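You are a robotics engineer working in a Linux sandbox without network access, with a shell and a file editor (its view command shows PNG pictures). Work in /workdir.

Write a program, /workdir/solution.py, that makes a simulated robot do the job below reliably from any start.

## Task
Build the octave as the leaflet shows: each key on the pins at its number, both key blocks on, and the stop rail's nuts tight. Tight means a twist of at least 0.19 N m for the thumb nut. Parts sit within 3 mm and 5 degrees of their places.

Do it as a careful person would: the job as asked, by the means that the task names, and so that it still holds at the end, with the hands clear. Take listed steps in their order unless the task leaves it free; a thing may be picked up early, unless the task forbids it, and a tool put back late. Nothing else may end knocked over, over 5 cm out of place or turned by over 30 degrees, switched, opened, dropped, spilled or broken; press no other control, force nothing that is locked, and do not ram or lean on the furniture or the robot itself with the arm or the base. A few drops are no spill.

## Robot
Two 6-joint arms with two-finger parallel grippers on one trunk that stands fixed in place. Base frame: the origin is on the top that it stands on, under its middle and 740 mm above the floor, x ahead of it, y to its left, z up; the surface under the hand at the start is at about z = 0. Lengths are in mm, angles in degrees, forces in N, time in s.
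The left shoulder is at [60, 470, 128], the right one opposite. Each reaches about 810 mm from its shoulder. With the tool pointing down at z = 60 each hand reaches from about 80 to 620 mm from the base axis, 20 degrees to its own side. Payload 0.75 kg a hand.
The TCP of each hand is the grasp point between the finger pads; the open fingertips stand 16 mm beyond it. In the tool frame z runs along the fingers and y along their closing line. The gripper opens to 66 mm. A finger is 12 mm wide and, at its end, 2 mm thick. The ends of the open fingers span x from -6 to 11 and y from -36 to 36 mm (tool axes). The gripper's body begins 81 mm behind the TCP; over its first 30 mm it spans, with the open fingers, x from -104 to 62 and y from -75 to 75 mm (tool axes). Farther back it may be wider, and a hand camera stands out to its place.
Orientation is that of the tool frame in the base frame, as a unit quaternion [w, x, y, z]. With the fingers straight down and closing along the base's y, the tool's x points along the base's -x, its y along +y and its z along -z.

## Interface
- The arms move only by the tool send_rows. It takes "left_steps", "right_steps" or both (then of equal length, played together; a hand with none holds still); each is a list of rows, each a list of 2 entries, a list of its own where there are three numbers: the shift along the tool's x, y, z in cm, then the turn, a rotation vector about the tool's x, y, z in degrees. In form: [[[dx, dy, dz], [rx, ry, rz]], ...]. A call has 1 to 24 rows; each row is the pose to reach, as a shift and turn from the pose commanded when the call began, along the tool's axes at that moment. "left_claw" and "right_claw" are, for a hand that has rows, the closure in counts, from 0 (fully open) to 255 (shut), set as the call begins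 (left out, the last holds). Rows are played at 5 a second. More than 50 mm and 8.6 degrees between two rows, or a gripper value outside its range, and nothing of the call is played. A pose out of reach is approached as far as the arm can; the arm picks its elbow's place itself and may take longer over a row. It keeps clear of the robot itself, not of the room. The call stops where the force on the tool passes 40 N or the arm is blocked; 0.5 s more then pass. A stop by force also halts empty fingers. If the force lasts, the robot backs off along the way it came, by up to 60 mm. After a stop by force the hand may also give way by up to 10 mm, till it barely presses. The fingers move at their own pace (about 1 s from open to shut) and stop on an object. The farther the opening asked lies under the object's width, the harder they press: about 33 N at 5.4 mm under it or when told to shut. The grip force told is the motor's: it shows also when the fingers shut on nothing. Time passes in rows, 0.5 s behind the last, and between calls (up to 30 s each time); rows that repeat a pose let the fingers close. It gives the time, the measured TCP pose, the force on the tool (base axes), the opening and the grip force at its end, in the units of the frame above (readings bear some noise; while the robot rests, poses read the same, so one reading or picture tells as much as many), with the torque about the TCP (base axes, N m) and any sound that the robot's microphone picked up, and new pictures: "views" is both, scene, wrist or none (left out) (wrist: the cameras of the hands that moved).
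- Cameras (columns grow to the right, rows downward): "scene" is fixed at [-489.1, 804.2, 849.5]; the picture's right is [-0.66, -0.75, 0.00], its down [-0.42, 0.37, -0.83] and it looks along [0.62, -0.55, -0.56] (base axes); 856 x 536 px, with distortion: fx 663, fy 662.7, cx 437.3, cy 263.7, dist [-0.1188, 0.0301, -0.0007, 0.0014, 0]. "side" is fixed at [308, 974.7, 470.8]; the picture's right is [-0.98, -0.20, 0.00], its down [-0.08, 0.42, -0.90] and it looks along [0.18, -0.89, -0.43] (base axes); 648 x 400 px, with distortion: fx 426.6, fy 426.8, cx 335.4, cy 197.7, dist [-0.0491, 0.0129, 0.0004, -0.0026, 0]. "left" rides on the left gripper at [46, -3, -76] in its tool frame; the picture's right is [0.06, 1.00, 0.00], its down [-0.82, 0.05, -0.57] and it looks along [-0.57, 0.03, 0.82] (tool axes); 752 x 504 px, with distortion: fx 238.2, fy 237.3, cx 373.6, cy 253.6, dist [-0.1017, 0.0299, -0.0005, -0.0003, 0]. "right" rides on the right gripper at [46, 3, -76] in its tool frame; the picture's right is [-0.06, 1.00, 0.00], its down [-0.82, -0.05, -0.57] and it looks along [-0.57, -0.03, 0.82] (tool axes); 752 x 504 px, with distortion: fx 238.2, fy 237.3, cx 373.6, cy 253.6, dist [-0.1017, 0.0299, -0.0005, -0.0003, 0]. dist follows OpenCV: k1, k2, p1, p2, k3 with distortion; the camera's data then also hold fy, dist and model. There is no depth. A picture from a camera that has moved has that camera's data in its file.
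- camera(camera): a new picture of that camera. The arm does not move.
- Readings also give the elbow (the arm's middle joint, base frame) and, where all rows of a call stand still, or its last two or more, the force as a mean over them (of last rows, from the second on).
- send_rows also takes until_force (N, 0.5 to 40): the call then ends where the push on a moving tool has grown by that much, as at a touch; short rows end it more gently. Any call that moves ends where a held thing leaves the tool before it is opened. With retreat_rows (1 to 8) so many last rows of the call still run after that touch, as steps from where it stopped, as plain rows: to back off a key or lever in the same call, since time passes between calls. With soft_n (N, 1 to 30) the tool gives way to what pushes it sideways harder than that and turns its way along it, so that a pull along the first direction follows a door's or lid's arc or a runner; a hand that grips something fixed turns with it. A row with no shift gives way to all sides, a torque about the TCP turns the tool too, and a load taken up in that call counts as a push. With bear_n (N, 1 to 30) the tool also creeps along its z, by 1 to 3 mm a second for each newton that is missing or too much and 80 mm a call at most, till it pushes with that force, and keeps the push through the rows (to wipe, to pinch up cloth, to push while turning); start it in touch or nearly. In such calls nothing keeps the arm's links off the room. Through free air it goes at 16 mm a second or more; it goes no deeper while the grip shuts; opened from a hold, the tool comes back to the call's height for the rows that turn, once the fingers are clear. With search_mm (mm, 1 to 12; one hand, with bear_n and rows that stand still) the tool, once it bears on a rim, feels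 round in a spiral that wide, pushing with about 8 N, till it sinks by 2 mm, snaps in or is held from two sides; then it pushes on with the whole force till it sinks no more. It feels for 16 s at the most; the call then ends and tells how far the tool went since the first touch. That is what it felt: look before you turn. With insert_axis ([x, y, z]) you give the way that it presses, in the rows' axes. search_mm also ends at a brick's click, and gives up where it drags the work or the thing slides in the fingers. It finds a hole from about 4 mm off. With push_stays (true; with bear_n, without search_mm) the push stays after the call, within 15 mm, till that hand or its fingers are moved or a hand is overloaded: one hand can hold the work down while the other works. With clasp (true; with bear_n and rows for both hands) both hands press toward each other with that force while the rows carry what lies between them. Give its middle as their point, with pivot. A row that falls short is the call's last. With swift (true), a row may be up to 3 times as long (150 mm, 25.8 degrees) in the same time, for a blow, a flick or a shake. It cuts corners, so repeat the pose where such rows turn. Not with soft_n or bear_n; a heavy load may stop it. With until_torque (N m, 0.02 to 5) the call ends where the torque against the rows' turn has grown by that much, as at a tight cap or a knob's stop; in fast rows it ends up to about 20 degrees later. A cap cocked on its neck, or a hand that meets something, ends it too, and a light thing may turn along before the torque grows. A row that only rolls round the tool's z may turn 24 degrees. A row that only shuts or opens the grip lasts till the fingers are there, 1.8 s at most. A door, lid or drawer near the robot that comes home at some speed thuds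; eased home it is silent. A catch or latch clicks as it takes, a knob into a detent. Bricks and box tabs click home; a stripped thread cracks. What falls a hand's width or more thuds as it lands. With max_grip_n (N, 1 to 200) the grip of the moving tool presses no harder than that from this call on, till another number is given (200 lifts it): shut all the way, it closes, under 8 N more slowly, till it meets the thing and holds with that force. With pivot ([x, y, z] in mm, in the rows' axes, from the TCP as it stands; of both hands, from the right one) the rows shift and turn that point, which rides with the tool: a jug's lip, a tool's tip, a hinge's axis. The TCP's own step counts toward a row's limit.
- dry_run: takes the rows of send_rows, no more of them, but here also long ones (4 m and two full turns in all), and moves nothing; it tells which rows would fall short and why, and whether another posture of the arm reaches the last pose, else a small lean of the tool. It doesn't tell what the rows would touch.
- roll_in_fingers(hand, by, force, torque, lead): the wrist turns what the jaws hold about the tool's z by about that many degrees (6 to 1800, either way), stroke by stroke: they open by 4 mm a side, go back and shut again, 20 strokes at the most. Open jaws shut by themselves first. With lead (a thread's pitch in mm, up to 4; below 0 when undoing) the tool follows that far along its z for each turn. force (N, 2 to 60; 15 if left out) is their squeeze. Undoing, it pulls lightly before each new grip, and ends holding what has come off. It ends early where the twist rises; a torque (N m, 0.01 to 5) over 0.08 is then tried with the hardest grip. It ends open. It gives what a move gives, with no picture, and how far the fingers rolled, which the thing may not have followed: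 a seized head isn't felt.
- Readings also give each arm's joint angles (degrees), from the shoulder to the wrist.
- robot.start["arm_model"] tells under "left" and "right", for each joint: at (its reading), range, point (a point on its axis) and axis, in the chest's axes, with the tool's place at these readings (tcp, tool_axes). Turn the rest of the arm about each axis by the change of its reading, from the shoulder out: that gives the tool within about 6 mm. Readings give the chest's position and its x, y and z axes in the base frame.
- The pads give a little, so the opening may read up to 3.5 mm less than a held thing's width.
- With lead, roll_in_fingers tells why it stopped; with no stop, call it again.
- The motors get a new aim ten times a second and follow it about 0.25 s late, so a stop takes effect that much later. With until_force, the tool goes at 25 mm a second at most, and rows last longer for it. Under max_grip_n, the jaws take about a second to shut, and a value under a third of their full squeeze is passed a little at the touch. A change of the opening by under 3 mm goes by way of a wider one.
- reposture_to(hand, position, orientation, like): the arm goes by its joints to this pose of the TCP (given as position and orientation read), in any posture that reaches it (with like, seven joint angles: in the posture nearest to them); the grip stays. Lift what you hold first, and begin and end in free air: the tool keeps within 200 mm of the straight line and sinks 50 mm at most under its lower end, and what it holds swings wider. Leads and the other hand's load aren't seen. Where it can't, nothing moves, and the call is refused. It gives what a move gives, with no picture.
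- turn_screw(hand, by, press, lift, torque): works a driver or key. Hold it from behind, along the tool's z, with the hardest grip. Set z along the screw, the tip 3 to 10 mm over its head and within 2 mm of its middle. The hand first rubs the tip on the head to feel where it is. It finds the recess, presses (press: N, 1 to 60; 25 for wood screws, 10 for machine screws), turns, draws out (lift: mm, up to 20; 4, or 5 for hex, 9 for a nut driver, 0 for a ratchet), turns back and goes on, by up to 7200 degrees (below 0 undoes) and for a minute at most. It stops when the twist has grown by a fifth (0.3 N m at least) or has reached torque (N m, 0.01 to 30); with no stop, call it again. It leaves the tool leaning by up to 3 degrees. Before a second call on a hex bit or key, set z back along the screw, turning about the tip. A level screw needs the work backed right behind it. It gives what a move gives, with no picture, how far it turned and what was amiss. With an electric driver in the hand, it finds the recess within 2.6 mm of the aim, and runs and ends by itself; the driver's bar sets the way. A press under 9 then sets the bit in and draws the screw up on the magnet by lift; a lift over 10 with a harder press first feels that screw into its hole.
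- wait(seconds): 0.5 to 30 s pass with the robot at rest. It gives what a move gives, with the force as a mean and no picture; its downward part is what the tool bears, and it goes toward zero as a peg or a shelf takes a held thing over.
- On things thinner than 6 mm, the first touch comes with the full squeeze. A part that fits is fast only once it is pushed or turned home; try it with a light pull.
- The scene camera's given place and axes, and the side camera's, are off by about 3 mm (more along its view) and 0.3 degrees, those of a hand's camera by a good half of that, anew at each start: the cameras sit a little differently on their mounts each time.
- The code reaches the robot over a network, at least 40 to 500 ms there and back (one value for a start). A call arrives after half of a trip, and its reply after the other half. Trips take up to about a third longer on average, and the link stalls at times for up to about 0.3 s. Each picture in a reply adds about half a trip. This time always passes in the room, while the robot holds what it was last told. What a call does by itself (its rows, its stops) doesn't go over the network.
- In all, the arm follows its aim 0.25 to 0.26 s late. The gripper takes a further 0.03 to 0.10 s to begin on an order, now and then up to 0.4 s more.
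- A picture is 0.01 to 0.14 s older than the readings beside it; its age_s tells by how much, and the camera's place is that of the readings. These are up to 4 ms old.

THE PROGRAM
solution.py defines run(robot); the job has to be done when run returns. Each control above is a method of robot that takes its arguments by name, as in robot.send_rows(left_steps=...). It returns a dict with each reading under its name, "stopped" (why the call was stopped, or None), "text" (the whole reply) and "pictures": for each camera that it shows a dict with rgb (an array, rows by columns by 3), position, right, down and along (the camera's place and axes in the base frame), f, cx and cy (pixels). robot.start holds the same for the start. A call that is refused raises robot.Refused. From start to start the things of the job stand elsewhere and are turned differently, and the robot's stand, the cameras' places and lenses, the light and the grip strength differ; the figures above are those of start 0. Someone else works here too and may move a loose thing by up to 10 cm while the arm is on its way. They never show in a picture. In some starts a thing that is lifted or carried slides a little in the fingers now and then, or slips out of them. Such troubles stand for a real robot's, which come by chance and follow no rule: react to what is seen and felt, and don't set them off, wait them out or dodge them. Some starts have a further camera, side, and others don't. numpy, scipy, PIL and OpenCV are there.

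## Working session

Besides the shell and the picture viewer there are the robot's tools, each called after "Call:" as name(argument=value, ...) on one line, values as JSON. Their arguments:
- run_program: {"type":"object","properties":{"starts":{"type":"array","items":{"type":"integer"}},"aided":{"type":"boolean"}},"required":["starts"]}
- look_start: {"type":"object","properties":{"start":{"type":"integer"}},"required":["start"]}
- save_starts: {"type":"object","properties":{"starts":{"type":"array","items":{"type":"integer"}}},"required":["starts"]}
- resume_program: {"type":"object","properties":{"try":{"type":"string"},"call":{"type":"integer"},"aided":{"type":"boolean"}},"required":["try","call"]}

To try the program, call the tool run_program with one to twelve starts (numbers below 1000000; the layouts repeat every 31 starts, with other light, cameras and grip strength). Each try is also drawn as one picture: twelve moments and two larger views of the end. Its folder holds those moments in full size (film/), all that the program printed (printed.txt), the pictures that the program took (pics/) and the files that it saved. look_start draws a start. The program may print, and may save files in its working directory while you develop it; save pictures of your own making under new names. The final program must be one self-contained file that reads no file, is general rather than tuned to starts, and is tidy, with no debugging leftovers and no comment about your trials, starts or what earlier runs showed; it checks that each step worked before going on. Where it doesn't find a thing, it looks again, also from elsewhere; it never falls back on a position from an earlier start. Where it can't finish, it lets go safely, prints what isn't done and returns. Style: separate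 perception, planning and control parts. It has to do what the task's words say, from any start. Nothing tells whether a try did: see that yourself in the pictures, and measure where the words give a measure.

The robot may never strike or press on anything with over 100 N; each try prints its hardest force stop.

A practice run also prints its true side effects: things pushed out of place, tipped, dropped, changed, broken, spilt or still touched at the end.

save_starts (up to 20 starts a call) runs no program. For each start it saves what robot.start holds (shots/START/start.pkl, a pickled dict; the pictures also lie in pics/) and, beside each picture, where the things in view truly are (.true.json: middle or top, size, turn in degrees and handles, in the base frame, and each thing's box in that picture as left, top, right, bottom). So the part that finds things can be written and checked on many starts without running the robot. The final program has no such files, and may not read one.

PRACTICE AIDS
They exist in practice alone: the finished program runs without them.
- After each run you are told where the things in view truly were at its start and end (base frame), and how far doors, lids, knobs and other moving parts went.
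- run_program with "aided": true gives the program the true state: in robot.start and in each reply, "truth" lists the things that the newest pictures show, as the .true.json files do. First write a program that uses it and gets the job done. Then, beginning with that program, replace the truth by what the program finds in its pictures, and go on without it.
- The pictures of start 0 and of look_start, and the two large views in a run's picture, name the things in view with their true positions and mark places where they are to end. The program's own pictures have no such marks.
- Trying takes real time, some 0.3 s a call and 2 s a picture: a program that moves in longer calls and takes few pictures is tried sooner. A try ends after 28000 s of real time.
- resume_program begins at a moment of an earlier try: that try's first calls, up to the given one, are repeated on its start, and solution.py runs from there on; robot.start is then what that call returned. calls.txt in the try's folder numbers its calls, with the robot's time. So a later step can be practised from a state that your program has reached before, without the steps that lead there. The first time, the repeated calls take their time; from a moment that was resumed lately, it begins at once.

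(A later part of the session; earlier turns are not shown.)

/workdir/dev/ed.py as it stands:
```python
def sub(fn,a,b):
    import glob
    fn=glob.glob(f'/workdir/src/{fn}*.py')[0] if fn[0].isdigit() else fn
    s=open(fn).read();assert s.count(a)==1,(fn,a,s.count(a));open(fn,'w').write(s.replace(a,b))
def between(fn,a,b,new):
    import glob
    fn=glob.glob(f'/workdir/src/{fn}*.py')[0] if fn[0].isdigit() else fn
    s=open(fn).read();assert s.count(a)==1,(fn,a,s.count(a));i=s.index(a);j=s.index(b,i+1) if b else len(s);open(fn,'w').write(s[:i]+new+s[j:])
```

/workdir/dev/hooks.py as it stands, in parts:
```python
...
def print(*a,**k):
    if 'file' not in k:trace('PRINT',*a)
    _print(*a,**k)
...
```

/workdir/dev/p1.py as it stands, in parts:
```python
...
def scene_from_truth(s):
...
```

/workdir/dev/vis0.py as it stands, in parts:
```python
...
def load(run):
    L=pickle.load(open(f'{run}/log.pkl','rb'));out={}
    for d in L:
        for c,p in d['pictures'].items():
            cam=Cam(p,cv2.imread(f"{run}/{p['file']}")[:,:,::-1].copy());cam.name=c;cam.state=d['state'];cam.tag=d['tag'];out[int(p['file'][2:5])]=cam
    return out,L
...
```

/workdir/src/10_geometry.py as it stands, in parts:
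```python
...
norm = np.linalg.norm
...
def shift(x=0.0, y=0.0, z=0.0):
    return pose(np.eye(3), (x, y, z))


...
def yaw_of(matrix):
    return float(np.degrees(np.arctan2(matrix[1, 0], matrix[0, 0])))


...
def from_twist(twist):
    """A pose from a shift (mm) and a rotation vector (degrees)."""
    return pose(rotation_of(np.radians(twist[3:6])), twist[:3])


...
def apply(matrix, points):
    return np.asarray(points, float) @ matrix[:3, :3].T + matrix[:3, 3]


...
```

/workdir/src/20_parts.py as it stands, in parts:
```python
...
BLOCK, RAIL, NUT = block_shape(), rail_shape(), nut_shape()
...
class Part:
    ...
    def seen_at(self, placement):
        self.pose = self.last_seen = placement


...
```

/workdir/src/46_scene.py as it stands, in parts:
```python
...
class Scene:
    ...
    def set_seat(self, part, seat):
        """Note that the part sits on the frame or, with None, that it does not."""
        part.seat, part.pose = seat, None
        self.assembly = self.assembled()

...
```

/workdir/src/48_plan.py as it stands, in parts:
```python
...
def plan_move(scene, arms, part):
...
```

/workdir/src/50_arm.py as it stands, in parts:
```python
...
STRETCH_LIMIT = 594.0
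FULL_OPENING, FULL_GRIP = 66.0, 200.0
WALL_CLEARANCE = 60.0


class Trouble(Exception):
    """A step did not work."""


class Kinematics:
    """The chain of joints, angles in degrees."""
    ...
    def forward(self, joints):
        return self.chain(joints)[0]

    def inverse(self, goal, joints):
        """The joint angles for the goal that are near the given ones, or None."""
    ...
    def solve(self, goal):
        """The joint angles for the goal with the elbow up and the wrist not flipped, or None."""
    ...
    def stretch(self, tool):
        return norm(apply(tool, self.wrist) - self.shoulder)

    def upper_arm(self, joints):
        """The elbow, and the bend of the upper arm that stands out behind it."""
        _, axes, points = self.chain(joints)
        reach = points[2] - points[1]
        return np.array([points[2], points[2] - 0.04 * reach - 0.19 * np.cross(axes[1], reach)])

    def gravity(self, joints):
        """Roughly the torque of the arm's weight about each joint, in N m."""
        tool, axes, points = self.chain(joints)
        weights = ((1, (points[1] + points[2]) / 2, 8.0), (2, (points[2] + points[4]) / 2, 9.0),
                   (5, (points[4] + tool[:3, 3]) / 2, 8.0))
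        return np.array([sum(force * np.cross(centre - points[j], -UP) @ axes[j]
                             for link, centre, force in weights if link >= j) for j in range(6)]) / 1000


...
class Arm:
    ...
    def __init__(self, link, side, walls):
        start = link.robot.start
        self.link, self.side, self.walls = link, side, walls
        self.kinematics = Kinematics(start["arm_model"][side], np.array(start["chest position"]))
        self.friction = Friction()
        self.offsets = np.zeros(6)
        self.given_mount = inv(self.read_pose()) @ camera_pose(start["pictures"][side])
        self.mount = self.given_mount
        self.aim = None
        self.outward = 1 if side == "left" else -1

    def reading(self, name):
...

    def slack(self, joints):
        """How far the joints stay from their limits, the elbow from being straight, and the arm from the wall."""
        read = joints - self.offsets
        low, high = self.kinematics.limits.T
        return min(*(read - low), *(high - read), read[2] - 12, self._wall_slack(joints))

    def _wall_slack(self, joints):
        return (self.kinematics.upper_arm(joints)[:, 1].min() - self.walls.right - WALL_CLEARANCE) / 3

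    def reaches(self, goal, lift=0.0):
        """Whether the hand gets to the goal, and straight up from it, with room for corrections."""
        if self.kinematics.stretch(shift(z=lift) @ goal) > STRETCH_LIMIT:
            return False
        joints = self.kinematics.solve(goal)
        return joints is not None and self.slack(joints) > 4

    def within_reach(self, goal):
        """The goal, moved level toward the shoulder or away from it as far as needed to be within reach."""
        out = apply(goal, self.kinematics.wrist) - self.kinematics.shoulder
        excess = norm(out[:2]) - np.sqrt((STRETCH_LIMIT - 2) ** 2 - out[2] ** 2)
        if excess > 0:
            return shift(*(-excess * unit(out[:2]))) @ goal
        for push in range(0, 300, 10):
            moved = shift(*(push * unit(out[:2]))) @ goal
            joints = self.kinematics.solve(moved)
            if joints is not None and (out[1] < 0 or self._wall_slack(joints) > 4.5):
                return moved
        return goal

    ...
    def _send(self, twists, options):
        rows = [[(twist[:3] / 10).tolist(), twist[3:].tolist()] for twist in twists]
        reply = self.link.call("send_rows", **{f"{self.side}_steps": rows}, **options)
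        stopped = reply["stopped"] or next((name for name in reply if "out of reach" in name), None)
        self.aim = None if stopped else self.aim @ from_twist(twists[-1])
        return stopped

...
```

```bash
cd /workdir; cat src/46_scene.py; cat dev/hooks.py dev/skip.py dev/resume.py; cat build.sh dev/ed.py
```

```text
# ----------------------------------------------------------------------------
# Perception: what is known of the scene
# ----------------------------------------------------------------------------

NEARBY = (4, 4, 2, 0.4, 0.4, 1.5)
IN_HAND = (3, 0.7, 2, 1.2, 5, 0.8)
NUT_IN_HAND = (2, 0.7, 2, 0.2, 0.5, 0.1)


class Load:
    """A part in a hand, with its pose in the tool's axes."""

    def __init__(self, arm, part, in_hand):
        self.arm, self.part, self.in_hand = arm, part, in_hand
        self.share = 0.95

    def tool_for(self, placement):
        return placement @ inv(self.in_hand)


class Scene:
    """The frame, the parts and the walls, kept up to date from pictures."""

    def __init__(self, shoulders, walls):
        self.parts = parts_in_order()
        self.frame = None
        self.assembly = FRAME
        self.walls = walls
        self.robot = [Solid(prism_corners(20, 0, 55, 0, 900))]
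        for x, y, _ in shoulders:
            self.robot += [Solid(prism_corners(x, y, radius, 0, top)) for radius, top in ((112, 20), (74, 82), (52, 175))]

    def loose(self):
        return [part for part in self.parts if part.seat is None]

    def missing(self):
        return [part for part in self.loose() if part.pose is None]

    def set_seat(self, part, seat):
        """Note that the part sits on the frame or, with None, that it does not."""
        part.seat, part.pose = seat, None
        self.assembly = self.assembled()

    def assembled(self, but=None):
        """The frame with the parts that are on it, as one shape."""
        shape = Shape()
        shape.include(FRAME, np.eye(4))
        for part in self.parts:
            if part.seat is not None and part is not but:
                shape.include(part.shape, part.seat, 0.5 if part.number else 0.1)
        return shape

    def things(self, but=None):
        """The solids of the frame with all that is on it, and of the loose parts."""
        lying = [solid for part in self.loose() if part is not but and part.pose is not None
                 for solid in part.shape.body(part.pose)]
        return self.assembly.body(self.frame) + lying

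    def obstacles(self, but=None):
        return self.things(but) + placed(PINS, self.frame) + self.robot

    def surroundings(self):
        """The walls, and the room behind the frame that the leaflet stands in."""
        leaflet = [(x + 0.25 * z, y, z) for x in (182, 400) for y in (-270, 270) for z in (0, 320)]
        return [Solid(leaflet).placed(flat(*self.frame[:2, 3], 0)), *self.walls.solids()]

    def find_frame(self, picture, blockers=()):
        """Update the frame's pose; returns whether the picture shows it."""
        fit = fit_shape(self.assembly, [picture], self.frame, NEARBY, blockers=blockers, expected=levelled(self.frame))
        if not fit.good(60, 0.62):
            yaws = yaw_of(self.frame) + np.arange(-24, 25, 3.0)
            fit = search_frame(self.assembly, picture.behind(blockers), self.frame[:2, 3], 114, yaws, NEARBY)
        if fit.good(60, 0.62):
            self.frame = fit.pose
        return fit.good(60, 0.62)

    def track(self, part, picture):
        """Refine the pose of a loose part; returns whether it is about where it was."""
        spread = STANDING if part.shape is BLOCK else (10, 10, 2, 0.5, 0.5, 5)
        things = self.things(but=part)
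        for offsets, enough in (((0,), 0.93), ((0, -5, 5), 0.85), ((0, -5, 5, -11, 11), 0)):
            guesses = [part.pose @ shift(x, y) for x in offsets for y in offsets]
            fit = best_fit(part.shape, [picture], guesses, spread, blockers=things)
            if fit.good(40, enough):
                break
        other = part.number and self.number_of(picture, fit.pose, KEYS) not in (None, part.number)
        found = fit.good(40, 0.7 if part.shape is BLOCK else 0.78) and not other
        if found:
            part.seen_at(fit.pose)
        return found

    def find_seated(self, part, pictures):
        """The pose of a part that was let go on its seat, or None if the pictures do not show it there."""
        self.find_frame(pictures[-1])
        others = self.assembled(but=part).body(self.frame)
        guesses = [self.frame @ shift(z=height) @ part.seat for height in (0, 3, 6, 10)]
        spread = (0.6, 0.6, 4, 0.1, 0.1, 0.1) if part.shape is NUT else (1, 1, 4, 1, 2, 1)
        fit = best_fit(part.shape, pictures, guesses, spread, blockers=others)
        return fit.pose if fit.good(25, 0.55) else None

    def in_place(self, part, placement):
        if placement is None:
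            return False
        error = to_twist(inv(self.frame @ part.seat) @ placement)
        corners = np.concatenate([solid.corners for solid in part.shape.solids])
        return norm(error[:3]) < 2.8 and norm(apply(from_twist(error), corners) - corners, axis=1).max() < 4.5

    def track_load(self, load, picture):
        """Update how the part lies in the hand; returns whether it was seen there."""
        pivot = apply(inv(load.in_hand), (2.5, 0, 16))
        before = picture.tool @ load.in_hand
        spread = NUT_IN_HAND if load.part.shape is NUT else IN_HAND
        fit = fit_shape(load.part.shape, [picture], before, spread, (4, 2.5, 1.5), pivot=pivot)
        for slides, drops, pitches in (((0, -4, 4), (0, -4), (0,)), ((0, -6, 6), (0, -3, -7), (0, -5, 5, -10, 10, -16, 16))):
            if fit.good(25, load.share - 0.06):
                break
            guesses = [before @ shift(*pivot) @ shift(x, 0, z) @ turn("y", pitch) @ shift(*-pivot)
                       for x in slides for z in drops for pitch in (pitches[:1] if load.part.shape is NUT else pitches)]
            other = best_fit(load.part.shape, [picture], guesses, spread, pivot=pivot)
            fit = other if other.good(25, fit.share + 0.04) else fit
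        if fit.good(25, 0.55):
            load.in_hand, load.share = inv(picture.tool) @ fit.pose, fit.share
        return fit.good(25, 0.55)

    def discover(self, picture):
        """Look in the picture for the parts that are missing. Returns what needs a closer look:
        the shapes and poses of blocks, and of keys whose number could not be read."""
        wanted = {part.shape for part in self.missing()}
        hints = []
        for fit, kind in find_keys(picture, self._taken) if wanted - {BLOCK, RAIL, NUT} else ():
            if not self.name_key(picture, fit.pose, kind):
                hints.append((KEY_SHAPES[kind[0]], fit.pose))
        for shape, finder in ((RAIL, find_rails), (NUT, find_nuts), (BLOCK, find_blocks)):
            for fit in finder(picture.behind(self.things() + self.robot), self._taken) if shape in wanted else ():
                if shape is BLOCK:
                    hints.append((shape, fit.pose))
                else:
                    self.assign(shape, fit.pose)
        self.walls.measure(picture)
        return hints

    def assign(self, shape, placement):
        """Take the thing that lies there for a missing part of that shape, by its side if there are two."""
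        side = "left" if placement[1, 3] > self.frame[1, 3] else "right"
        wanted = [part for part in self.missing() if part.shape is shape]
        if wanted and not self._taken(placement[:3, 3]):
            max(wanted, key=lambda part: part.side == side).seen_at(placement)

    def name_key(self, picture, placement, kind):
        """Take the key that lies there for the one whose number it bears; returns whether that was legible."""
        number = self.number_of(picture, placement, kind)
        if number and self.parts[number - 1].seat is None:
            self.parts[number - 1].seen_at(placement)
        return number is not None

    def examine(self, shape, placement, pictures):
        """Settle from closer pictures what a hint is; returns whether they were enough for that."""
        if shape is not BLOCK:
            keys = find_keys(pictures[-1], lambda spot: norm(spot[:2] - placement[:2, 3]) > 40)
            return any([self.name_key(pictures[-1], fit.pose, kind) for fit, kind in keys])
        outline = block_silhouette(pictures[0].behind(self.things()), placement)[0]
        guesses = [placement, *(outline @ shift(y=y) for y in (0, -7, 7))]
        best, other = either_way(BLOCK, pictures, guesses, self.things())
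        sure = best.good(80, 0.7) and end_share(best) > max(0.62, end_share(other) + 0.25 / len(pictures))
        if sure:
            self.assign(BLOCK, best.pose)
        return sure or best.share < 0.45

    @staticmethod
    def number_of(picture, key, kind):
        """The number printed on a key, if the picture shows it beyond doubt."""
        matches, worth = read_label(picture, key)
        second, best = sorted(kind, key=lambda number: matches[number - 1])[-2:]
        clear = worth > 0.25 and matches[best - 1] > max(0.8, matches[second - 1] + 0.025)
        return best if clear else None

    def on_frame(self, point):
        return (np.abs(apply(inv(self.frame), point)[:2]) < (180, 132)).all()

    def _taken(self, spot):
        """Whether something known, or the leaflet, stands at this spot, or it is off the table."""
        point = np.array([spot[0], spot[1], 6.0])
        beyond = point[0] > self.walls.back + 30 or point[1] < self.walls.right - 60
        solids = self.things() + self.robot + self.surroundings()[:1]
        return beyond or self.on_frame(point) or any(solid.depth(point) > -5 for solid in solids)




# ---- development hooks ----
import pickle as _pk, time as _time, traceback as _tb
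np.set_printoptions(suppress=True,precision=2,linewidth=200)
_LOG=[];_N=[0];_T0=_time.time();_B=[None];_TR=open('trace.txt','w')
def _dump():_pk.dump(_LOG,open('log.pkl','wb'))
def note(kind,**kw):_LOG.append(dict(kind=kind,**kw))
def trace(*a):
    b=_B[0];print(f"[c{b.link.count} p{_N[0]-1} t{b.link.readings['t']:.0f}]",*a,file=_TR,flush=True)
def _state():
    b=_B[0];s=b.scene
    return dict(frame=s.frame,parts=[(p.pose,p.last_seen,p.seat) for p in s.parts],walls=(s.walls.right,s.walls.back),load=b.load and (b.load.arm.side,s.parts.index(b.load.part),b.load.in_hand),
      arms=[(a.offsets,a.mount,a.given_mount,a.aim,a.friction.values.copy(),a.friction.doubt.copy()) for a in b.arms],active=b.active and b.active.side,call=b.link.count)
_pf=Arm.picture_from
def _picture_from(self,data,joints,opening):
    p=_pf(self,data,joints,opening)
    if '_id' not in data:
        data['_id']=_N[0];_N[0]+=1;fn=f"im{data['_id']:03d}_{self.side}.png";cv2.imwrite(fn,np.ascontiguousarray(data['rgb'][:,:,::-1]))
        note('pic',file=fn,id=data['_id'],side=self.side,data={k:v for k,v in data.items() if k not in('rgb','truth')},joints=joints,opening=opening,camera=p.camera,tool=p.tool,t=self.link.readings['t'],call=self.link.count,state=_state(),truth=self.link.truth)
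    p.id=data['_id'];return p
Arm.picture_from=_picture_from
_call=Link.call;Link.count=0;Link.truth=None
def _c(self,name,**a):
    r=_call(self,name,**a);self.count+=1;note('call',name=name,args=a,n=self.count,reply={k:v for k,v in r.items() if k not in('pictures','truth')})
    extra=[k for k in r if k not in('t','text','truth') and not k.startswith(('left_','right_','chest','stopped','pictures')) and 'allow a turn' not in k]
    if (r['stopped'] and 'torque grew' not in r['stopped']) or extra:trace('REPLY',name,r['stopped'],{k:r[k] for k in extra})
    return r
Link.call=_c
def _p(self,c):
    self.count+=1;r=self.robot.camera(camera=c);self.truth=r.get('truth');return r['pictures'][c]
Link.picture=_p
_learn=Friction.learn
def _l(self,g,d,s):
    note('lag',who=id(self),g=g,d=d,s=s,lead=self.lead(g,d));_learn(self,g,d,s)
Friction.learn=_l
_init=Builder.__init__
def _i(self,robot):_B[0]=self;note('start',start={k:robot.start[k] for k in('arm_model','chest position')});_init(self,robot)
Builder.__init__=_i
def _wrap(cls,name,before=None,after=None):
    f=getattr(cls,name) if cls else globals()[name]
    def g(*a,**k):
        if before:before(*a,**k)
        r=f(*a,**k)
        if after:after(r,*a,**k)
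        return r
    setattr(cls,name,g) if cls else globals().__setitem__(name,g)
_LAST={}
_wrap(None,'best_fit',after=lambda r,*a,**k:_LAST.__setitem__('best',r))
_wrap(None,'fit_shape',after=lambda r,*a,**k:_LAST.__setitem__('fit',r))
_fs=lambda f:f"{f.seen}/{f.share:.2f}"
_xy=lambda T:None if T is None else to_twist(T)[[0,1,2]].round(1).tolist()+[round(yaw_of(T),1)]
def _gd(g):
    tip=apply(g,(2.5,0,16));return f"x{tip[0]:.0f} z{tip[2]:.1f} cam{yaw_of(g):.0f} zdir{g[:3,2]}"
def _ck(b,part):
    trace('=====',part.name,_xy(part.pose));note('checkpoint',part=part.name,state=_state());_dump()
_wrap(Builder,'build',before=_ck)
_wrap(None,'plan_move',after=lambda r,*a:trace('plan',r and (r.arm.side,round(float(r.cost),1),_gd(r.grip),_xy(r.spot))))
_wrap(Scene,'track',after=lambda r,s,part,p:trace('track',r,_fs(_LAST['best']),_xy(_LAST['best'].pose)))
_wrap(Scene,'track_load',before=lambda s,l,p:_LAST.__setitem__('ih',l.in_hand),after=lambda r,s,l,p:trace('  load',r,_fs(_LAST['best']),'slid',to_twist(inv(_LAST['ih'])@l.in_hand),l.arm.opening()))
_wrap(Scene,'find_frame',before=lambda s,*a:_LAST.__setitem__('fr',s.frame),after=lambda r,s,*a:_LAST.__setitem__('ff',f"frame {r} {_fs(_LAST['fit'])} moved {to_twist(inv(_LAST['fr'])@s.frame)[[0,1,5]]}"))
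def _ol(r,b):
    e=min((to_twist(inv(s)@r) for s in b.load.part.seats),key=lambda e:abs(e[5]));trace('  rel',e,_LAST['ff'],'F',b.load.arm.reading('ft_force'))
_wrap(Builder,'observe_load',after=_ol)
_wrap(Builder,'lower',after=lambda r,b,s,h,w=():trace('lowered',h,r,'wobbled' if w else ''))
_wrap(Scene,'discover',before=lambda s,p:_LAST.__setitem__('miss',s.missing()),after=lambda r,s,p:trace('found',[(q.name,_xy(q.pose)) for q in _LAST['miss'] if q.pose is not None],round(s.walls.right),round(s.walls.back)))
_wrap(None,'calibrate',after=lambda r,arms,*a:trace('calib',_xy(r[0]),r[1][-6:],[x.offsets for x in arms]))
_wrap(Scene,'find_seated',after=lambda r,s,part,pics:trace('SEAT',part.name,len(pics),_fs(_LAST['best']),to_twist(inv(s.frame@part.seat)@_LAST['best'].pose),_LAST['ff']))
_wrap(Builder,'stroke',after=lambda r,b,n,d,st,tq,f:trace('stroke',tq,r,round(b.active.wrist()),b.active.opening(),b.active.reading('gripper_force'),b.active.reading('wrist_torque')[2]))
_wrap(None,'either_way',after=lambda r,sh,pics,*a:_LAST.__setitem__('ew',[(f.seen,round(float(f.share),2),round(float(end_share(f)),2),round(yaw_of(f.pose))) for f in r]))
_wrap(Scene,'examine',after=lambda r,s,sh,pl,pics:trace('examine','block' if sh is BLOCK else 'key',_xy(pl),r,_LAST.get('ew') if sh is BLOCK else ''))
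_print=print
def print(*a,**k):
    if 'file' not in k:trace('PRINT',*a)
    _print(*a,**k)
_run=run
def run(robot):
    try:_run(robot)
    except Exception:trace(_tb.format_exc());raise
    finally:trace('end, real',round(_time.time()-_T0));_dump()


# ---- experiment: carry on after failures; starts from 62 on skip the keys ----
import os as _os,re as _re
_m=_re.search(r'start(\d+)',_os.getcwd());_START=int(_m.group(1)) if _m else -1
ATTEMPTS=4
def _run2(self):
    trace('cwd',_os.getcwd())
    self.calibrate()
    for arm in self.arms[::-1]:
        self.search(arm, viewpoints(arm), [part for part in self.scene.parts if part.side == arm.side])
    fails=0
    for part in self.scene.parts[12 if _START>=900 else 0:]:
        try:self.build(part)
        except Trouble as t:
            print('GAVE UP',t);fails+=1
            if self.load or fails>2:return
    self.park()
Builder.run=_run2


# ---- resume from a picture of an earlier try: FROM=(run, picture id), body(builder) ----
def _resumed(robot):
    import types
    L=_pk.load(open(f'/workdir/runs/{FROM[0]}/log.pkl','rb'))
    i=[k for k,e in enumerate(L) if e['kind']=='pic' and e['id']==FROM[1]][0];st=L[i]['state']
    last=[e for e in L[:i] if e['kind']=='call'][-1]['reply']
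    s0=_pk.load(open('/workdir/shots/0/start.pkl','rb'))
    first=[e for e in L if e['kind']=='start']
    if first:s0.update(first[0]['start'])
    robot.start=s0
    b=Builder(robot);b.link.readings=last;b.link.count=st['call'];_N[0]=FROM[1]+1;S=b.scene
    S.frame=st['frame'];S.walls.right,S.walls.back=st['walls']
    for p,(x,y,z) in zip(S.parts,st['parts']):
        if z is not None:S.set_seat(p,z)
        p.pose,p.last_seen=x,y
    for a,v in zip(b.arms,st['arms']):
        a.offsets,a.mount,a.given_mount,a.aim,a.friction.values,a.friction.doubt=v
        if a.side==st['active']:b.active=a
    if st['load']:b.load=Load(b.arms[st['load'][0]=='right'],S.parts[st['load'][1]],st['load'][2])
    body(b)
_run=_resumed
#!/bin/bash
# build.sh [extra files]: the sources plus development files
cd /workdir; cat src/*.py "$@" > solution.py; python3 -c "import ast;ast.parse(open('solution.py').read())"
def sub(fn,a,b):
    import glob
    fn=glob.glob(f'/workdir/src/{fn}*.py')[0] if fn[0].isdigit() else fn
    s=open(fn).read();assert s.count(a)==1,(fn,a,s.count(a));open(fn,'w').write(s.replace(a,b))
def between(fn,a,b,new):
    import glob
    fn=glob.glob(f'/workdir/src/{fn}*.py')[0] if fn[0].isdigit() else fn
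    s=open(fn).read();assert s.count(a)==1,(fn,a,s.count(a));i=s.index(a);j=s.index(b,i+1) if b else len(s);open(fn,'w').write(s[:i]+new+s[j:])
```

```bash
cd /workdir; cat dev/d4.py; echo ------; cat dev/p1.py; echo -----; cat dev/core.py; echo ----; cat dev/x1.py; ls dev runs shots | head -150
```

```text
exec(open('/workdir/dev/d3.py').read().split("def dist")[0])
op=np.where(narrow,20,66);base=Scene([np.array([0,0,128.])],Walls()).robot[1:]
G=[]
for T,o in list(zip(TB,op))[::3]:
    F=finger_shape(int(o)).body(T);H=placed(HAND_BODY,T)
    G.append([[gap(x,[b],150) for b in base] for x in(F,H[:1],H[1:2],H[2:3],H[3:])])
G=np.array(G);print(np.percentile(G,1,0).round(),'\n',np.percentile(G,10,0).round())
def dist(T,o,v):
    C=v[:6].reshape(3,2);P=v[6:].reshape(-1,3);pts=np.repeat(P[None],len(T),0);pts[:,:3,1]+=o[:,None]/2;pts=np.concatenate([pts,pts*(1,-1,1)],1)
    W=pts@T[:,:3,:3].transpose(0,2,1)+T[:,None,:3,3];r=np.hypot(W[...,0],W[...,1]);d=[]
    for R,top in C:
        a,b=r-R,W[...,2]-top;d.append(np.hypot(a.clip(0),b.clip(0))+np.minimum(np.maximum(a,b),0))
    return np.min(d,0).min(1)-v_m
v0=np.r_[112,20,74,82,52,175, 2,3,16, 25,25,-55, -20,25,-60, 60,0,-80, -100,20,-110, 0,70,-90, 0,35,-200.]
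for v_m in(25,45):
    r=least_squares(lambda v:np.r_[dist(TB,op,v),np.minimum(dist(TO,np.full(len(TO),20),v),0),(v-v0)*.1],v0,loss='soft_l1',f_scale=2,max_nfev=40)
    v=r.x;d=dist(TB,op,v);print(v_m,v.round().astype(int).tolist(),np.percentile(d,[1,5,25,50,75,95,99,100]))
------
from core import *
import json,time
def scene_from_truth(s):
    R=FakeRobot(s);l=Link(R);W=Walls();arms=[Arm(l,x,W) for x in('left','right')];S=Scene([a.kinematics.shoulder for a in arms],W)
    T={}
    for f in glob.glob(f'/workdir/shots/{s}/pics/*.true.json'):
        for t in json.load(open(f))['things']:T[(t['name'],*t['centre'])]=t
    T=list(T.values());f=[t for t in T if 'frame' in t['name']][0];S.frame=flat(*f['centre'][:2],f['yaw']+90)
    rng=np.random.default_rng(s);pool={(k,sd):list(rng.permutation([n for n in kind if (n<=6)==sd])) for k,kind in(('natural',NATURALS),('sharp',SHARPS)) for sd in(True,False)}
    for t in T:
        c=t['centre'];left=c[1]>S.frame[1,3]
        if 'loose' in t['name']:
            k=t['name'].split()[1];n=pool[k,bool(left)].pop();S.parts[n-1].seen_at(flat(*c[:2],t['yaw']+90)@shift(11 if k=='natural' else -14.7))
        elif 'block' in t['name']:S.parts[12 if left else 13].seen_at(flat(*c[:2],t['yaw']+90))
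        elif 'rail' in t['name']:S.parts[14].seen_at(flat(*c[:2],t['yaw']))
    near=S.frame[1,3]>-15;W.right=-590 if near else -645;W.back=745 if s==12 else 795
    S.parts[15].seen_at(flat(430,-500+40*near,0));S.parts[16].seen_at(flat(640,-480+40*near,0))
    return S,arms
if __name__=='__main__':
  import sys
  for s in map(int,sys.argv[1:]):
    S,arms=scene_from_truth(s);out=[];t0=time.time()
    for p in S.parts:
        if p.pose is None:out.append('?');continue
        for k in range(2):
            t1=time.time();pl=plan_move(S,arms,p)
            if pl is None:out.append(p.name+' NONE');break
            g=pl.grip;tip=apply(g,(2.5,0,16));d=f"{p.name[-8:]}:{pl.arm.side[0]} c{pl.cost:.1f} x{tip[0]:.0f} y{yaw_of(g):.0f} l{np.degrees(np.arcsin(g[0,2])):.0f}"+(f" t{np.degrees(np.arcsin(g[1,2])):.0f}" if p.shape is RAIL else '')
            d+=f" h{release_height(S,p,pl.seat,g):.0f}" if pl.seat is not None else f" ->{pl.spot[:3,3].round()}"
            if time.time()-t1>2:d+=f' ({time.time()-t1:.0f}s)'
            if pl.cost>6 or pl.seat is None or len(sys.argv)<4:out.append(d)
            if pl.seat is None:p.seen_at(pl.spot)
            else:S.set_seat(p,pl.seat);break
    print(s,f'{time.time()-t0:.0f}s',' | '.join(out),flush=True)
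-----
import glob,pickle,os
for _f in sorted(glob.glob('/workdir/src/*.py')):exec(compile(open(_f).read(),_f,'exec'))
np.set_printoptions(suppress=True,precision=2,linewidth=200)
class FakeRobot:
    def __init__(s,n):s.start=pickle.load(open(f'/workdir/shots/{n}/start.pkl','rb'))
def loadrun(run):
    run=glob.glob(f'/workdir/runs/{run}*')[0] if not os.path.isdir(run) else run
    L=pickle.load(open(run+'/log.pkl','rb'))
    class P(dict):
        def __missing__(s,i):
            d=[e for e in L if e['kind']=='pic' and e['id']==i][0];data=dict(d['data'],rgb=cv2.imread(f"{run}/{d['file']}")[:,:,::-1].copy())
            p=Picture(data,d['camera'],finger_shape(round(d["opening"])).body(d['tool']));p.tool=d['tool'];p.source=(data,d['joints'],d['opening']);p.meta=d;p.id=i;s[i]=p;return p
    return L,P()
def overlay(pic,fits=(),s=2,box=None,gamma=1):
    im=cv2.resize((255*(pic.rgb/255)**gamma).astype(np.uint8),None,fx=s,fy=s,interpolation=cv2.INTER_CUBIC)
    for f in fits:
        if isinstance(f,tuple):ms,T=[Matches(f[0],f[1],pic,1.5,*f[2:])],f[1]
        else:ms,T=[m for m in f.matches if m.picture.rgb is pic.rgb or np.array_equal(m.picture.rgb,pic.rgb)],f.pose
        for m in ms:
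            for a,h in zip(pic.pixels(apply(T,m.points)),m.hits(T)):cv2.circle(im,(int(((a[0]+.5)*s-.5)*16),int(((a[1]+.5)*s-.5)*16)),16,(255,0,255) if h else (0,255,255),-1,cv2.LINE_AA,4)
    if box:im=im[int(box[1]*s):int(box[3]*s),int(box[0]*s):int(box[2]*s)]
    im=np.ascontiguousarray(im);cv2.putText(im,str(getattr(pic,'id','')),(3,im.shape[0]-5),0,.5,(255,255,0),1);return im
def plane(pic,T,O,A,B,a0,a1,b0,b1,sc,grid=10,gamma=1):
    a=np.arange(a0,a1,1/sc);b=np.arange(b1,b0,-1/sc);AA,BB=np.meshgrid(a,b)
    im=(255*(np.clip(pic.sample(pic.pixels(apply(T,np.array(O,float)+AA[...,None]*np.array(A,float)+BB[...,None]*np.array(B,float)))),0,255)/255)**gamma).astype(np.uint8)
    if grid:
      for x in range(int(np.ceil(a0)),int(a1)):
        if x%grid==0:j=int(round((x-a0)*sc));im[::4,j]=(0,255,255);cv2.putText(im,str(x),(j+2,12),0,.4,(255,0,255),1)
      for y in range(int(b0)+1,int(b1)+1):
        if y%grid==0:j=int(round((b1-y)*sc));im[j,::4]=(0,255,255);cv2.putText(im,str(y),(2,j-2),0,.4,(255,0,255),1)
    return im
def sheet(rows,fn='/workdir/v/a.png'):
    R=[]
    for r in rows:
        h=max(i.shape[0] for i in r);R.append(np.hstack([np.pad(i,((0,h-i.shape[0]+3),(0,3),(0,0))) for i in r]))
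    w=max(i.shape[1] for i in R);cv2.imwrite(fn,np.vstack([np.pad(i,((0,0),(0,w-i.shape[1]),(0,0))) for i in R])[:,:,::-1])
def restore(st,start=0):
    R=FakeRobot(start);l=Link(R);W=Walls();arms=[Arm(l,x,W) for x in('left','right')];S=Scene([a.kinematics.shoulder for a in arms],W)
    S.frame=st['frame'];W.right,W.back=st['walls']
    for p,(a,b,c) in zip(S.parts,st['parts']):
        if c is not None:S.set_seat(p,c)
        p.pose,p.last_seen=a,b
    for a,v in zip(arms,st['arms']):a.offsets,a.mount,a.given_mount=v[:3]
    return S,arms
def plot(x,ys,title='',W=250,H=220,lim=None):
    im=np.full((H,W,3),255,np.uint8);x=np.array(x,float);ys=np.array(ys,float).reshape(-1,len(x));lo,hi=lim or (ys.min()-1e-3,ys.max()+1e-3)
    X=30+(x-x.min())/(np.ptp(x)+1e-6)*(W-36);f=lambda y:H-16-(y-lo)/(hi-lo)*(H-34)
    for v in np.linspace(lo,hi,6):cv2.line(im,(28,int(f(v))),(W,int(f(v))),(215,215,215));cv2.putText(im,f'{v:.2f}'[:5],(0,int(f(v))+3),0,.32,(0,0,0))
    for y,c in zip(ys,((0,0,255),(255,0,0),(0,150,0))):
        pts=np.c_[X,f(y)].astype(np.int32);cv2.polylines(im,[pts],False,c)
        for p in pts:cv2.circle(im,tuple(map(int,p)),2,c,-1)
    cv2.putText(im,title,(40,11),0,.4,(0,0,0));cv2.putText(im,f'{x.min():.1f}',(25,H-3),0,.35,(0,0,0));cv2.putText(im,f'{x.max():.1f}',(W-42,H-3),0,.35,(0,0,0));return im
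----
FROM=('010_start63',75)
def body(b):
    arm=b.arms[1];S=b.scene;part=S.parts[15];D=[]
    def centre():
        pic=arm.look();S.find_frame(pic);stud=S.frame@part.seats[0]
        fit=best_fit(NUT,[pic],[stud@shift(z=h) for h in(0,3,6)],(1,1,4,.1,.1,.1));trace('nut',to_twist(inv(stud)@fit.pose)[:3],S.frame[:3,3],round(yaw_of(S.frame),2))
        arm.move(hand_pose(*fit.pose[:2,3],stud[2,3]+19,yaw_of(arm.tool())+180),speed=30)
    def until(T,step,n=24):
        arm.resume();w=arm.wrist();z=arm.reading('position')[2]
        r=b.link.call('send_rows',right_steps=[[[0,0,0],[0,0,step*(i+1)]] for i in range(n)],until_torque=T)
        arm.aim=None if r['stopped'] else arm.aim@turn('z',step*n)
        trace('UNTIL',T,step,round(w,1),round(arm.wrist(),1),r['right_wrist_torque'][2],arm.opening(),r['right_gripper_force'],'dz',round(arm.reading('position')[2]-z,1),r['right_ft_force']);return r['stopped']
    centre();arm.grip(0,max_grip_n=200);arm.roll(-88-arm.wrist())
    for T in(.05,.1,.15,.2,.25,.3):
        until(T,1.6);arm.roll(-88-arm.wrist())
    arm.grip(36);centre();arm.grip(0,max_grip_n=20)
    arm.roll(-120-arm.wrist());until(.06,6,16)
    for k in range(6):
        arm.grip(36);arm.roll(-11);centre();arm.grip(0)
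        until(.19,(1,3)[k%2],(15,5)[k%2])
    arm.grip(36);centre();arm.grip(0,max_grip_n=200)
    for k in range(14):
        t=arm.roll(-2);trace('back',round(t,2),round(arm.wrist(),1))
    arm.grip(36)
dev:
a1.py
a10.py
a2.py
a3.py
a4.py
a5.py
a6.py
a7.py
a8.py
a9.py
b1.py
b2.py
b3.py
b4.py
b5.py
c1.py
c2.py
c3.py
core.py
d1.py
d2.py
d3.py
d4.py
e1.py
e2.py
ed.py
expA.py
expB.py
f1.pkl
f1.py
f2.pkl
fit0.py
fviews.pkl
hooks.py
k1.py
k2.py
k3.py
keys1.pkl
lib0.py
lw.py
m1.py
m2.py
m3.py
m4.py
m5.py
m6.py
m7.py
m8.py
m9.py
moved.py
n1.py
n2.py
n3.py
n4.py
names.py
p1.py
p2.py
p3.py
p4.py
rel.sh
resume.py
s1.py
show.py
skip.py
sl.py
st.py
t1.py
tr.sh
vis0.py
x1.py
x1p.py
x2.py

runs:
003_start0
004_start0
005_start0
006_start12
006_start2
007_start2
008_start0
008_start16
008_start25
008_start7
009_start0
009_start12
009_start17
009_start2
009_start24
009_start3
009_start63
009_start67
009_start7
009_start78
009_start89
009_start9
010_start63
010_start67
010_start74
010_start78
011_start74
012_start63
013_start63
014_start31
014_start32
014_start35
014_start36
014_start37
014_start39
014_start41
014_start42
014_start43
014_start44
014_start45
014_start46
015_start0
016_start0

shots:
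0
1
10
11
12
13
14
15
16
17
18
19
2
20
21
22
23
24
25
26
27
28
29
3
30
4
5
6
7
8
```

```bash
cd /workdir; cat dev/d3.py; cat dev/tr.sh; for s in $(seq 0 30); do python3 - <<EOF
import json,glob
T={}
for f in glob.glob('/workdir/shots/$s/pics/*.true.json'):
    for t in json.load(open(f))['things']:T[(t['name'],*t['centre'])]=t
o=[]
for t in T.values():
    if 'block' in t['name'] or 'rail' in t['name'] or 'frame' in t['name']:o.append(f"{t['name'].split()[-1][:5]}({t['centre'][0]:.0f},{t['centre'][1]:.0f},{t['yaw']:.0f})")
print($s,' '.join(sorted(o)))
EOF
done
```

```text
exec(open('/workdir/dev/core.py').read())
import re
OK=[];B=[]
for run in('015','016'):
  out,model,chest=pickle.load(open(f'/workdir/runs/{run}_start0/dry.pkl','rb'))
  for k,(T,t) in enumerate(out):
    m=re.search(r'short: row ([\d, ]+)\(row (\d+): (.*?); short by ([\d.]+) mm',t);first=int(m[2]) if m else 13
    if 'REF' in t:continue
    OK+=[shift(-60,470)@T[i] for i in range(1,first-1,2)]
    if m and 'body' in m[3] and first%2==0:B.append((shift(float(m[4])-60,470)@T[first-1],k>=900))
TO=np.array(OK);TB=np.array([b[0] for b in B]);narrow=np.array([b[1] for b in B]);print(len(TO),len(TB))
def dist(T,v,nb):
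    S=v[:2*nb].reshape(-1,2);P=v[2*nb:].reshape(-1,4);pts=np.r_[P[:,:3],P[:,:3]*(1,-1,1)];rad=np.r_[P[:,3],P[:,3]]
    W=pts@T[:,:3,:3].transpose(0,2,1)+T[:,None,:3,3];r=np.hypot(W[...,0],W[...,1])
    return np.min([np.hypot(r,W[...,2]-z)-R-rad for z,R in S],0).min(1)
if __name__=='__main__':
  rng=np.random.default_rng(0)
  for nb in(2,3):
    best=None
    for k in range(10):
        v0=np.r_[[30,90,128,60,80,70][:2*nb],0,30,0,30,50,0,-90,40,-100,20,-120,30,0,50,-90,40,0,0,-180,40.];v0=v0+rng.normal(0,10,len(v0))*(k>0)
        r=least_squares(lambda v:np.r_[dist(TB,v,nb),np.minimum(dist(TO,v,nb),0),(v-v0)*.03],v0,loss='soft_l1',f_scale=2,max_nfev=50)
        if best is None or r.cost<best.cost:best=r
    v=best.x;print(v.round().tolist());d=dist(TB,v,nb);print(np.percentile(d,[1,5,25,50,75,95,99,100]),np.percentile(dist(TO,v,nb),[0,1,5]),d[narrow].mean(),d[~narrow].mean())
#!/bin/bash
# tr.sh RUN FROM-PATTERN [lines]
grep -v -E "calib|found \[\]" /workdir/runs/$1/trace.txt | sed -n "/$2/,\$p" | head -${3:-60} | sed -e 's/\[c[0-9]* /[/' -e 's/ t[0-9]*\]/]/' -e 's/  */ /g' -e 's/\b0\././g' -e 's/frame True//' -e 's/True/T/g' | cut -c1-${4:-150}
0 block(227,-525,36) block(322,465,9) frame(377,-60,-90) rail(568,479,-20)
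1 block(299,452,42) block(300,-568,60) frame(394,-31,-89) rail(435,537,87)
2 block(232,508,4) block(301,-451,-76) frame(382,-2,-88) rail(474,499,19)
3 block(310,-520,-121) block(315,477,31) frame(348,-47,-92) rail(518,524,-80)
4 block(242,-530,66) block(389,453,104) frame(397,-41,-88) rail(606,367,80)
5 block(270,471,112) block(345,-536,16) frame(373,-48,-92) rail(527,478,-161)
6 block(330,-531,43) block(432,422,98) frame(356,-47,-84) rail(657,426,109)
7 block(277,-538,-136) block(305,445,-90) frame(403,-46,-93) rail(590,469,-158)
8 block(266,-510,-70) block(380,449,133) frame(384,-35,-89) rail(597,403,-180)
9 block(255,-552,-99) block(309,439,-103) frame(380,-46,-90) rail(675,411,-66)
10 block(210,-527,144) block(286,468,-25) frame(389,-32,-89) rail(614,333,88)
11 block(281,464,65) block(302,-482,-88) frame(383,-49,-94) rail(516,441,25)
12 block(356,540,-72) block(82,-342,87) frame(350,8,-90) rail(468,448,1)
13 block(314,-539,86) block(319,453,-9) frame(383,-54,-88) rail(584,456,164)
14 block(248,-483,-71) block(404,506,-171) frame(389,4,-92) rail(608,525,-27)
15 block(252,491,97) block(369,-502,-74) frame(367,-53,-88) rail(597,479,60)
16 block(256,-535,124) block(461,435,-77) frame(391,-54,-89) rail(677,382,-129)
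17 block(254,-557,-50) block(267,493,-67) frame(336,-51,-87) rail(691,398,-86)
18 block(284,-469,65) block(386,523,71) frame(402,21,-90) rail(624,472,176)
19 block(265,-546,2) block(300,439,102) frame(382,-35,-92) rail(689,388,-86)
20 block(234,510,-145) block(381,-431,-88) frame(395,12,-86) rail(536,502,23)
21 block(306,-547,90) block(331,448,-39) frame(398,-41,-90) rail(643,423,15)
22 block(197,499,10) block(291,-535,166) frame(400,-51,-88) rail(665,440,-139)
23 block(249,-546,-162) block(305,420,-97) frame(365,-36,-91) rail(548,472,-26)
24 block(278,-484,4) block(349,550,171) frame(340,1,-88) rail(526,524,147)
25 block(256,470,-22) block(291,-528,36) frame(379,-43,-85) rail(550,454,12)
26 block(301,-520,81) block(321,451,-20) frame(392,-39,-89) rail(495,510,55)
27 block(253,505,-139) block(269,-495,-138) frame(298,12,-93) rail(587,497,165)
28 block(269,451,-77) block(403,-491,-93) frame(399,-39,-94) rail(588,311,86)
29 block(277,-512,-118) block(334,457,-164) frame(369,-52,-92) rail(583,436,158)
30 block(297,514,179) block(322,-546,141) frame(391,-52,-88) rail(646,365,-152)
```

View /workdir/start0/pics/000_scene.png

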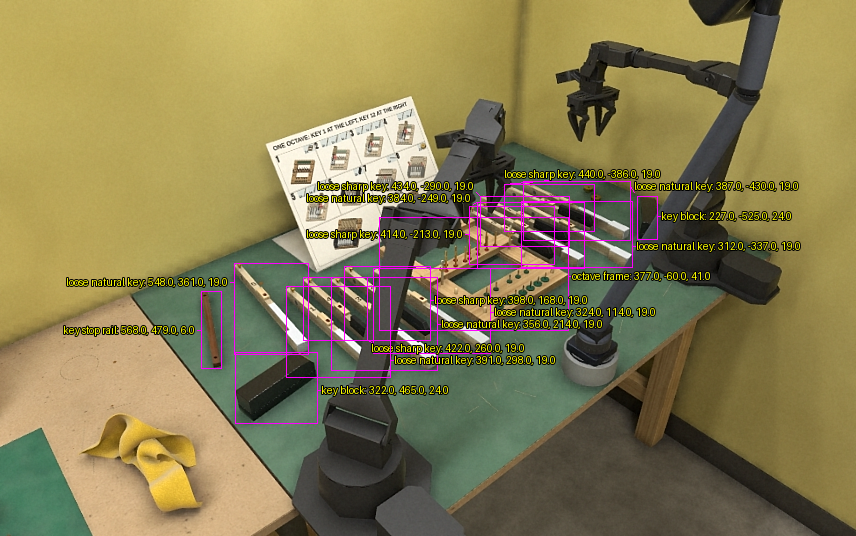

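```bash
cd /workdir; cat > /tmp/e.py <<'EOF'
exec(open('dev/ed.py').read())
sub('50','''WALL_CLEARANCE = 60.0
''','''WALL_CLEARANCE = 60.0

# The robot keeps these points of the hand (tool axes) away from the cylinders (radius, top) of the arm's base.
HAND_POINTS = np.array([(x, sign * y, z) for sign in (1, -1) for x, y, z in (
    (0, 28, -9), (13, 42, -55), (-13, 42, -55), (37, 0, -92), (-87, 11, -116), (1, 63, -93), (0, 35, -200))])
BASE_CYLINDERS = np.array([(107.0, 88.0), (30.0, 169.0)])
BASE_CLEARANCE = 25.0
''')
sub('50','''    def gravity(self, joints):''','''    def base_gap(self, joints):
        """How far the hand is from the arm's own base."""
        points = apply(self.forward(joints), HAND_POINTS)
        place = np.c_[norm(points[:, :2] - self.shoulder[:2], axis=1), points[:, 2]]
        beyond = place[:, None] - BASE_CYLINDERS
        return (norm(beyond.clip(0), axis=2) + beyond.max(2).clip(None, 0)).min()

    def gravity(self, joints):''')
sub('50','''        self.aim = None
        self.outward''','''        self.aim = None
        self.base_clearance = BASE_CLEARANCE
        self.outward''')
between('50','''    def slack(self, joints):''','''    def within_reach''','''    def slack(self, joints):
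        """How far the joints stay from their limits, the elbow from being straight, and the arm from
        the wall and from its own base; 3 mm count as a degree."""
        read = joints - self.offsets
        low, high = self.kinematics.limits.T
        return min(*(read - low), *(high - read), read[2] - 12, self._room(joints) / 3)

    def _room(self, joints):
        wall = self.kinematics.upper_arm(joints)[:, 1].min() - self.walls.right - WALL_CLEARANCE
        return min(wall, self.kinematics.base_gap(joints - self.offsets) - self.base_clearance)

    def reaches(self, goal, lift=0.0):
        """Whether the hand gets to the goal, and straight up from it, with room for corrections."""
        lifted = shift(z=lift) @ goal
        if self.kinematics.stretch(lifted) > STRETCH_LIMIT:
            return False
        joints = self.kinematics.solve(goal)
        if joints is None or self.slack(joints) <= 4:
            return False
        joints = self.kinematics.inverse(lifted, joints)
        return joints is not None and self.slack(joints) > 3

''')
sub('50','''            if joints is not None and (out[1] < 0 or self._wall_slack(joints) > 4.5):''','''            if joints is not None and self._room(joints) > 13.5:''')
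sub('50','''        self.aim = None if stopped else self.aim @ from_twist(twists[-1])
''','''        if stopped and "robot's body" in reply["text"]:
            self.base_clearance += 5
        self.aim = None if stopped else self.aim @ from_twist(twists[-1])
''')
EOF
python3 /tmp/e.py; grep -h -i "out of reach" runs/014_start4[134]/trace.txt | head -3 | cut -c1-400; cat dev/sl.py; python3 - <<'EOF'
import pickle
L=pickle.load(open('/workdir/runs/014_start41/log.pkl','rb'))
for e in L:
    if e['kind']=='call' and any('out of reach' in k for k in e['reply']):print(e['reply']['text'][:900]);break
EOF
```

```text
[c335 p134 t676] REPLY send_rows None {'right hand out of reach, approached as far as the arm can': "row 4 (row 4: the arm would meet the robot's body; short by 10.0 mm and 0.0 degrees)"}
[c335 p134 t676] PRINT right key block: the right hand was stopped: right hand out of reach, approached as far as the arm can
[c348 p137 t712] REPLY send_rows None {'right hand out of reach, approached as far as the arm can': "row 4 (row 4: the arm would meet the robot's body; short by 12.0 mm and 0.0 degrees)"}
exec(open('/workdir/dev/core.py').read())
import sys
for run in sorted(sum([glob.glob(f'/workdir/runs/{a}*') for a in sys.argv[1:]],[])):
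  if not os.path.exists(run+'/log.pkl'):continue
  L,P=loadrun(run);tg=0;pic=None;part=None
  for e in L:
    if e['kind']=='checkpoint':part=e['part']
    if e['kind']=='pic':pic=e['id']
    if e['kind']=='call':
        r=e['reply'];s='left' if 'left_steps' in e['args'] else 'right'
        if e['args'].get(s+'_claw')==255:tg=r['t'];p0=r[s+'_position']
        if r['stopped'] and 'left the tool' in r['stopped']:print(run[-11:],part,'pic',pic,'call',e['n'],'dt',round(r['t']-tg,1),'from',np.round(p0),'at',np.round(r[s+'_position']),r[s+'_grip_width'],[ (k,r[k]) for k in r if 'sound' in k or 'heard' in k])
t: 676.1
left_position: [331.8, 405.0, 212.5]
left_orientation: [0.011, -0.032, 0.999, 0.012]
left_ft_force: [-1.0, -0.7, -0.5]
left_wrist_torque: [0.09, 0.08, 0.04]
left_grip_width: 66.1
left_gripper_force: 0.0
left_joint angles: [14.7, -15.4, 0.0, 109.5, -1.7, 85.3, 18.3]
left_elbow: [37.8, 476.0, 433.0]
right_position: [214.3, -524.4, 60.7]
right_orientation: [0.092, 0.874, 0.456, -0.141]
right_ft_force: [0.6, 1.0, 6.4]
right_wrist_torque: [0.0, 0.35, -0.15]
right_grip_width: 54.5
right_gripper_force: 0.0
right_joint angles: [1.1, -21.3, 0.0, 148.2, -18.5, 64.3, 135.6]
right_elbow: [6.8, -470.8, 429.0]
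right hand out of reach, approached as far as the arm can: row 4 (row 4: the arm would meet the robot's body; short by 10.0 mm and 0.0 degrees)
right joints allow a turn about the tool's z of: [40.0, -170.0]
chest position: [-0.2, -0.0, 128.0]
chest axes: [[1.0, 0.0, 0.0], [0.0, 1.0, 0.
```

```bash
cd /workdir/dev; cat > p5.py <<'EOF'
from p1 import *
import sys
for s in map(int,sys.argv[1:]):
    S,arms=scene_from_truth(s);out=[];t0=time.time()
    for p in S.parts[:12]:S.set_seat(p,p.seats[0])
    for p in S.parts[12:15]:
        for k in range(3):
            t1=time.time();pl=plan_move(S,arms,p)
            if pl is None:out.append(p.name+' NONE');break
            g=pl.grip;tip=apply(g,(2.5,0,16));d=f"{p.name[:7]}:{pl.arm.side[0]} c{pl.cost:.1f} x{tip[0]:.0f} y{yaw_of(g):.0f} l{np.degrees(np.arcsin(g[0,2])):.0f}"+(f" t{np.degrees(np.arcsin(g[1,2])):.0f}" if p.shape is RAIL else '')
            d+=f"" if pl.seat is not None else f" {'DRAG' if getattr(pl,'slide',0) else ''}->{pl.spot[:2,3].round()} {yaw_of(pl.spot):.0f}"
            if time.time()-t1>2:d+=f' ({time.time()-t1:.0f}s)'
            if pl.cost>4 or pl.seat is None:out.append(d)
            if pl.seat is None:p.seen_at(pl.spot)
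            else:S.set_seat(p,pl.seat);break
    print(s,f'{time.time()-t0:.0f}s',' | '.join(out),flush=True)
EOF
(python3 p5.py $(seq 0 15) > /tmp/a.txt 2>&1 &); python3 p5.py $(seq 16 30) > /tmp/b.txt 2>&1; sleep 20; cat /tmp/a.txt /tmp/b.txt
```

```text
0 0s 
1 1s right k:r c6.6 x12 y180 l-20
2 1s 
3 0s 
4 0s 
5 0s 
6 0s 
7 0s 
8 0s 
9 1s right k:r c4.7 x18 y-0 l10 | stop ra:l c4.2 x-68 y180 l30 t0
10 0s right k:r c4.7 x-24 y180 l30 | stop ra:l c4.0 x-55 y180 l-30 t0
11 0s 
12 1s right key block NONE
13 0s 
14 0s 
15 0s 
16 1s stop ra:l c3.1 x0 y180 l25 t0 ->[270. 210.] -179
17 1s stop ra:l c6.0 x0 y-180 l0 t-15 ->[270. 210.] -177
18 0s 
19 1s stop ra:l c6.0 x0 y-180 l0 t-15 ->[270. 210.] 178
20 0s 
21 0s 
22 1s left key block NONE
23 1s 
24 1s 
25 0s 
26 0s 
27 1s right k:r c5.6 x18 y-0 l20
28 0s stop ra:l c4.2 x-68 y180 l30 t0
29 0s 
30 0s 
```

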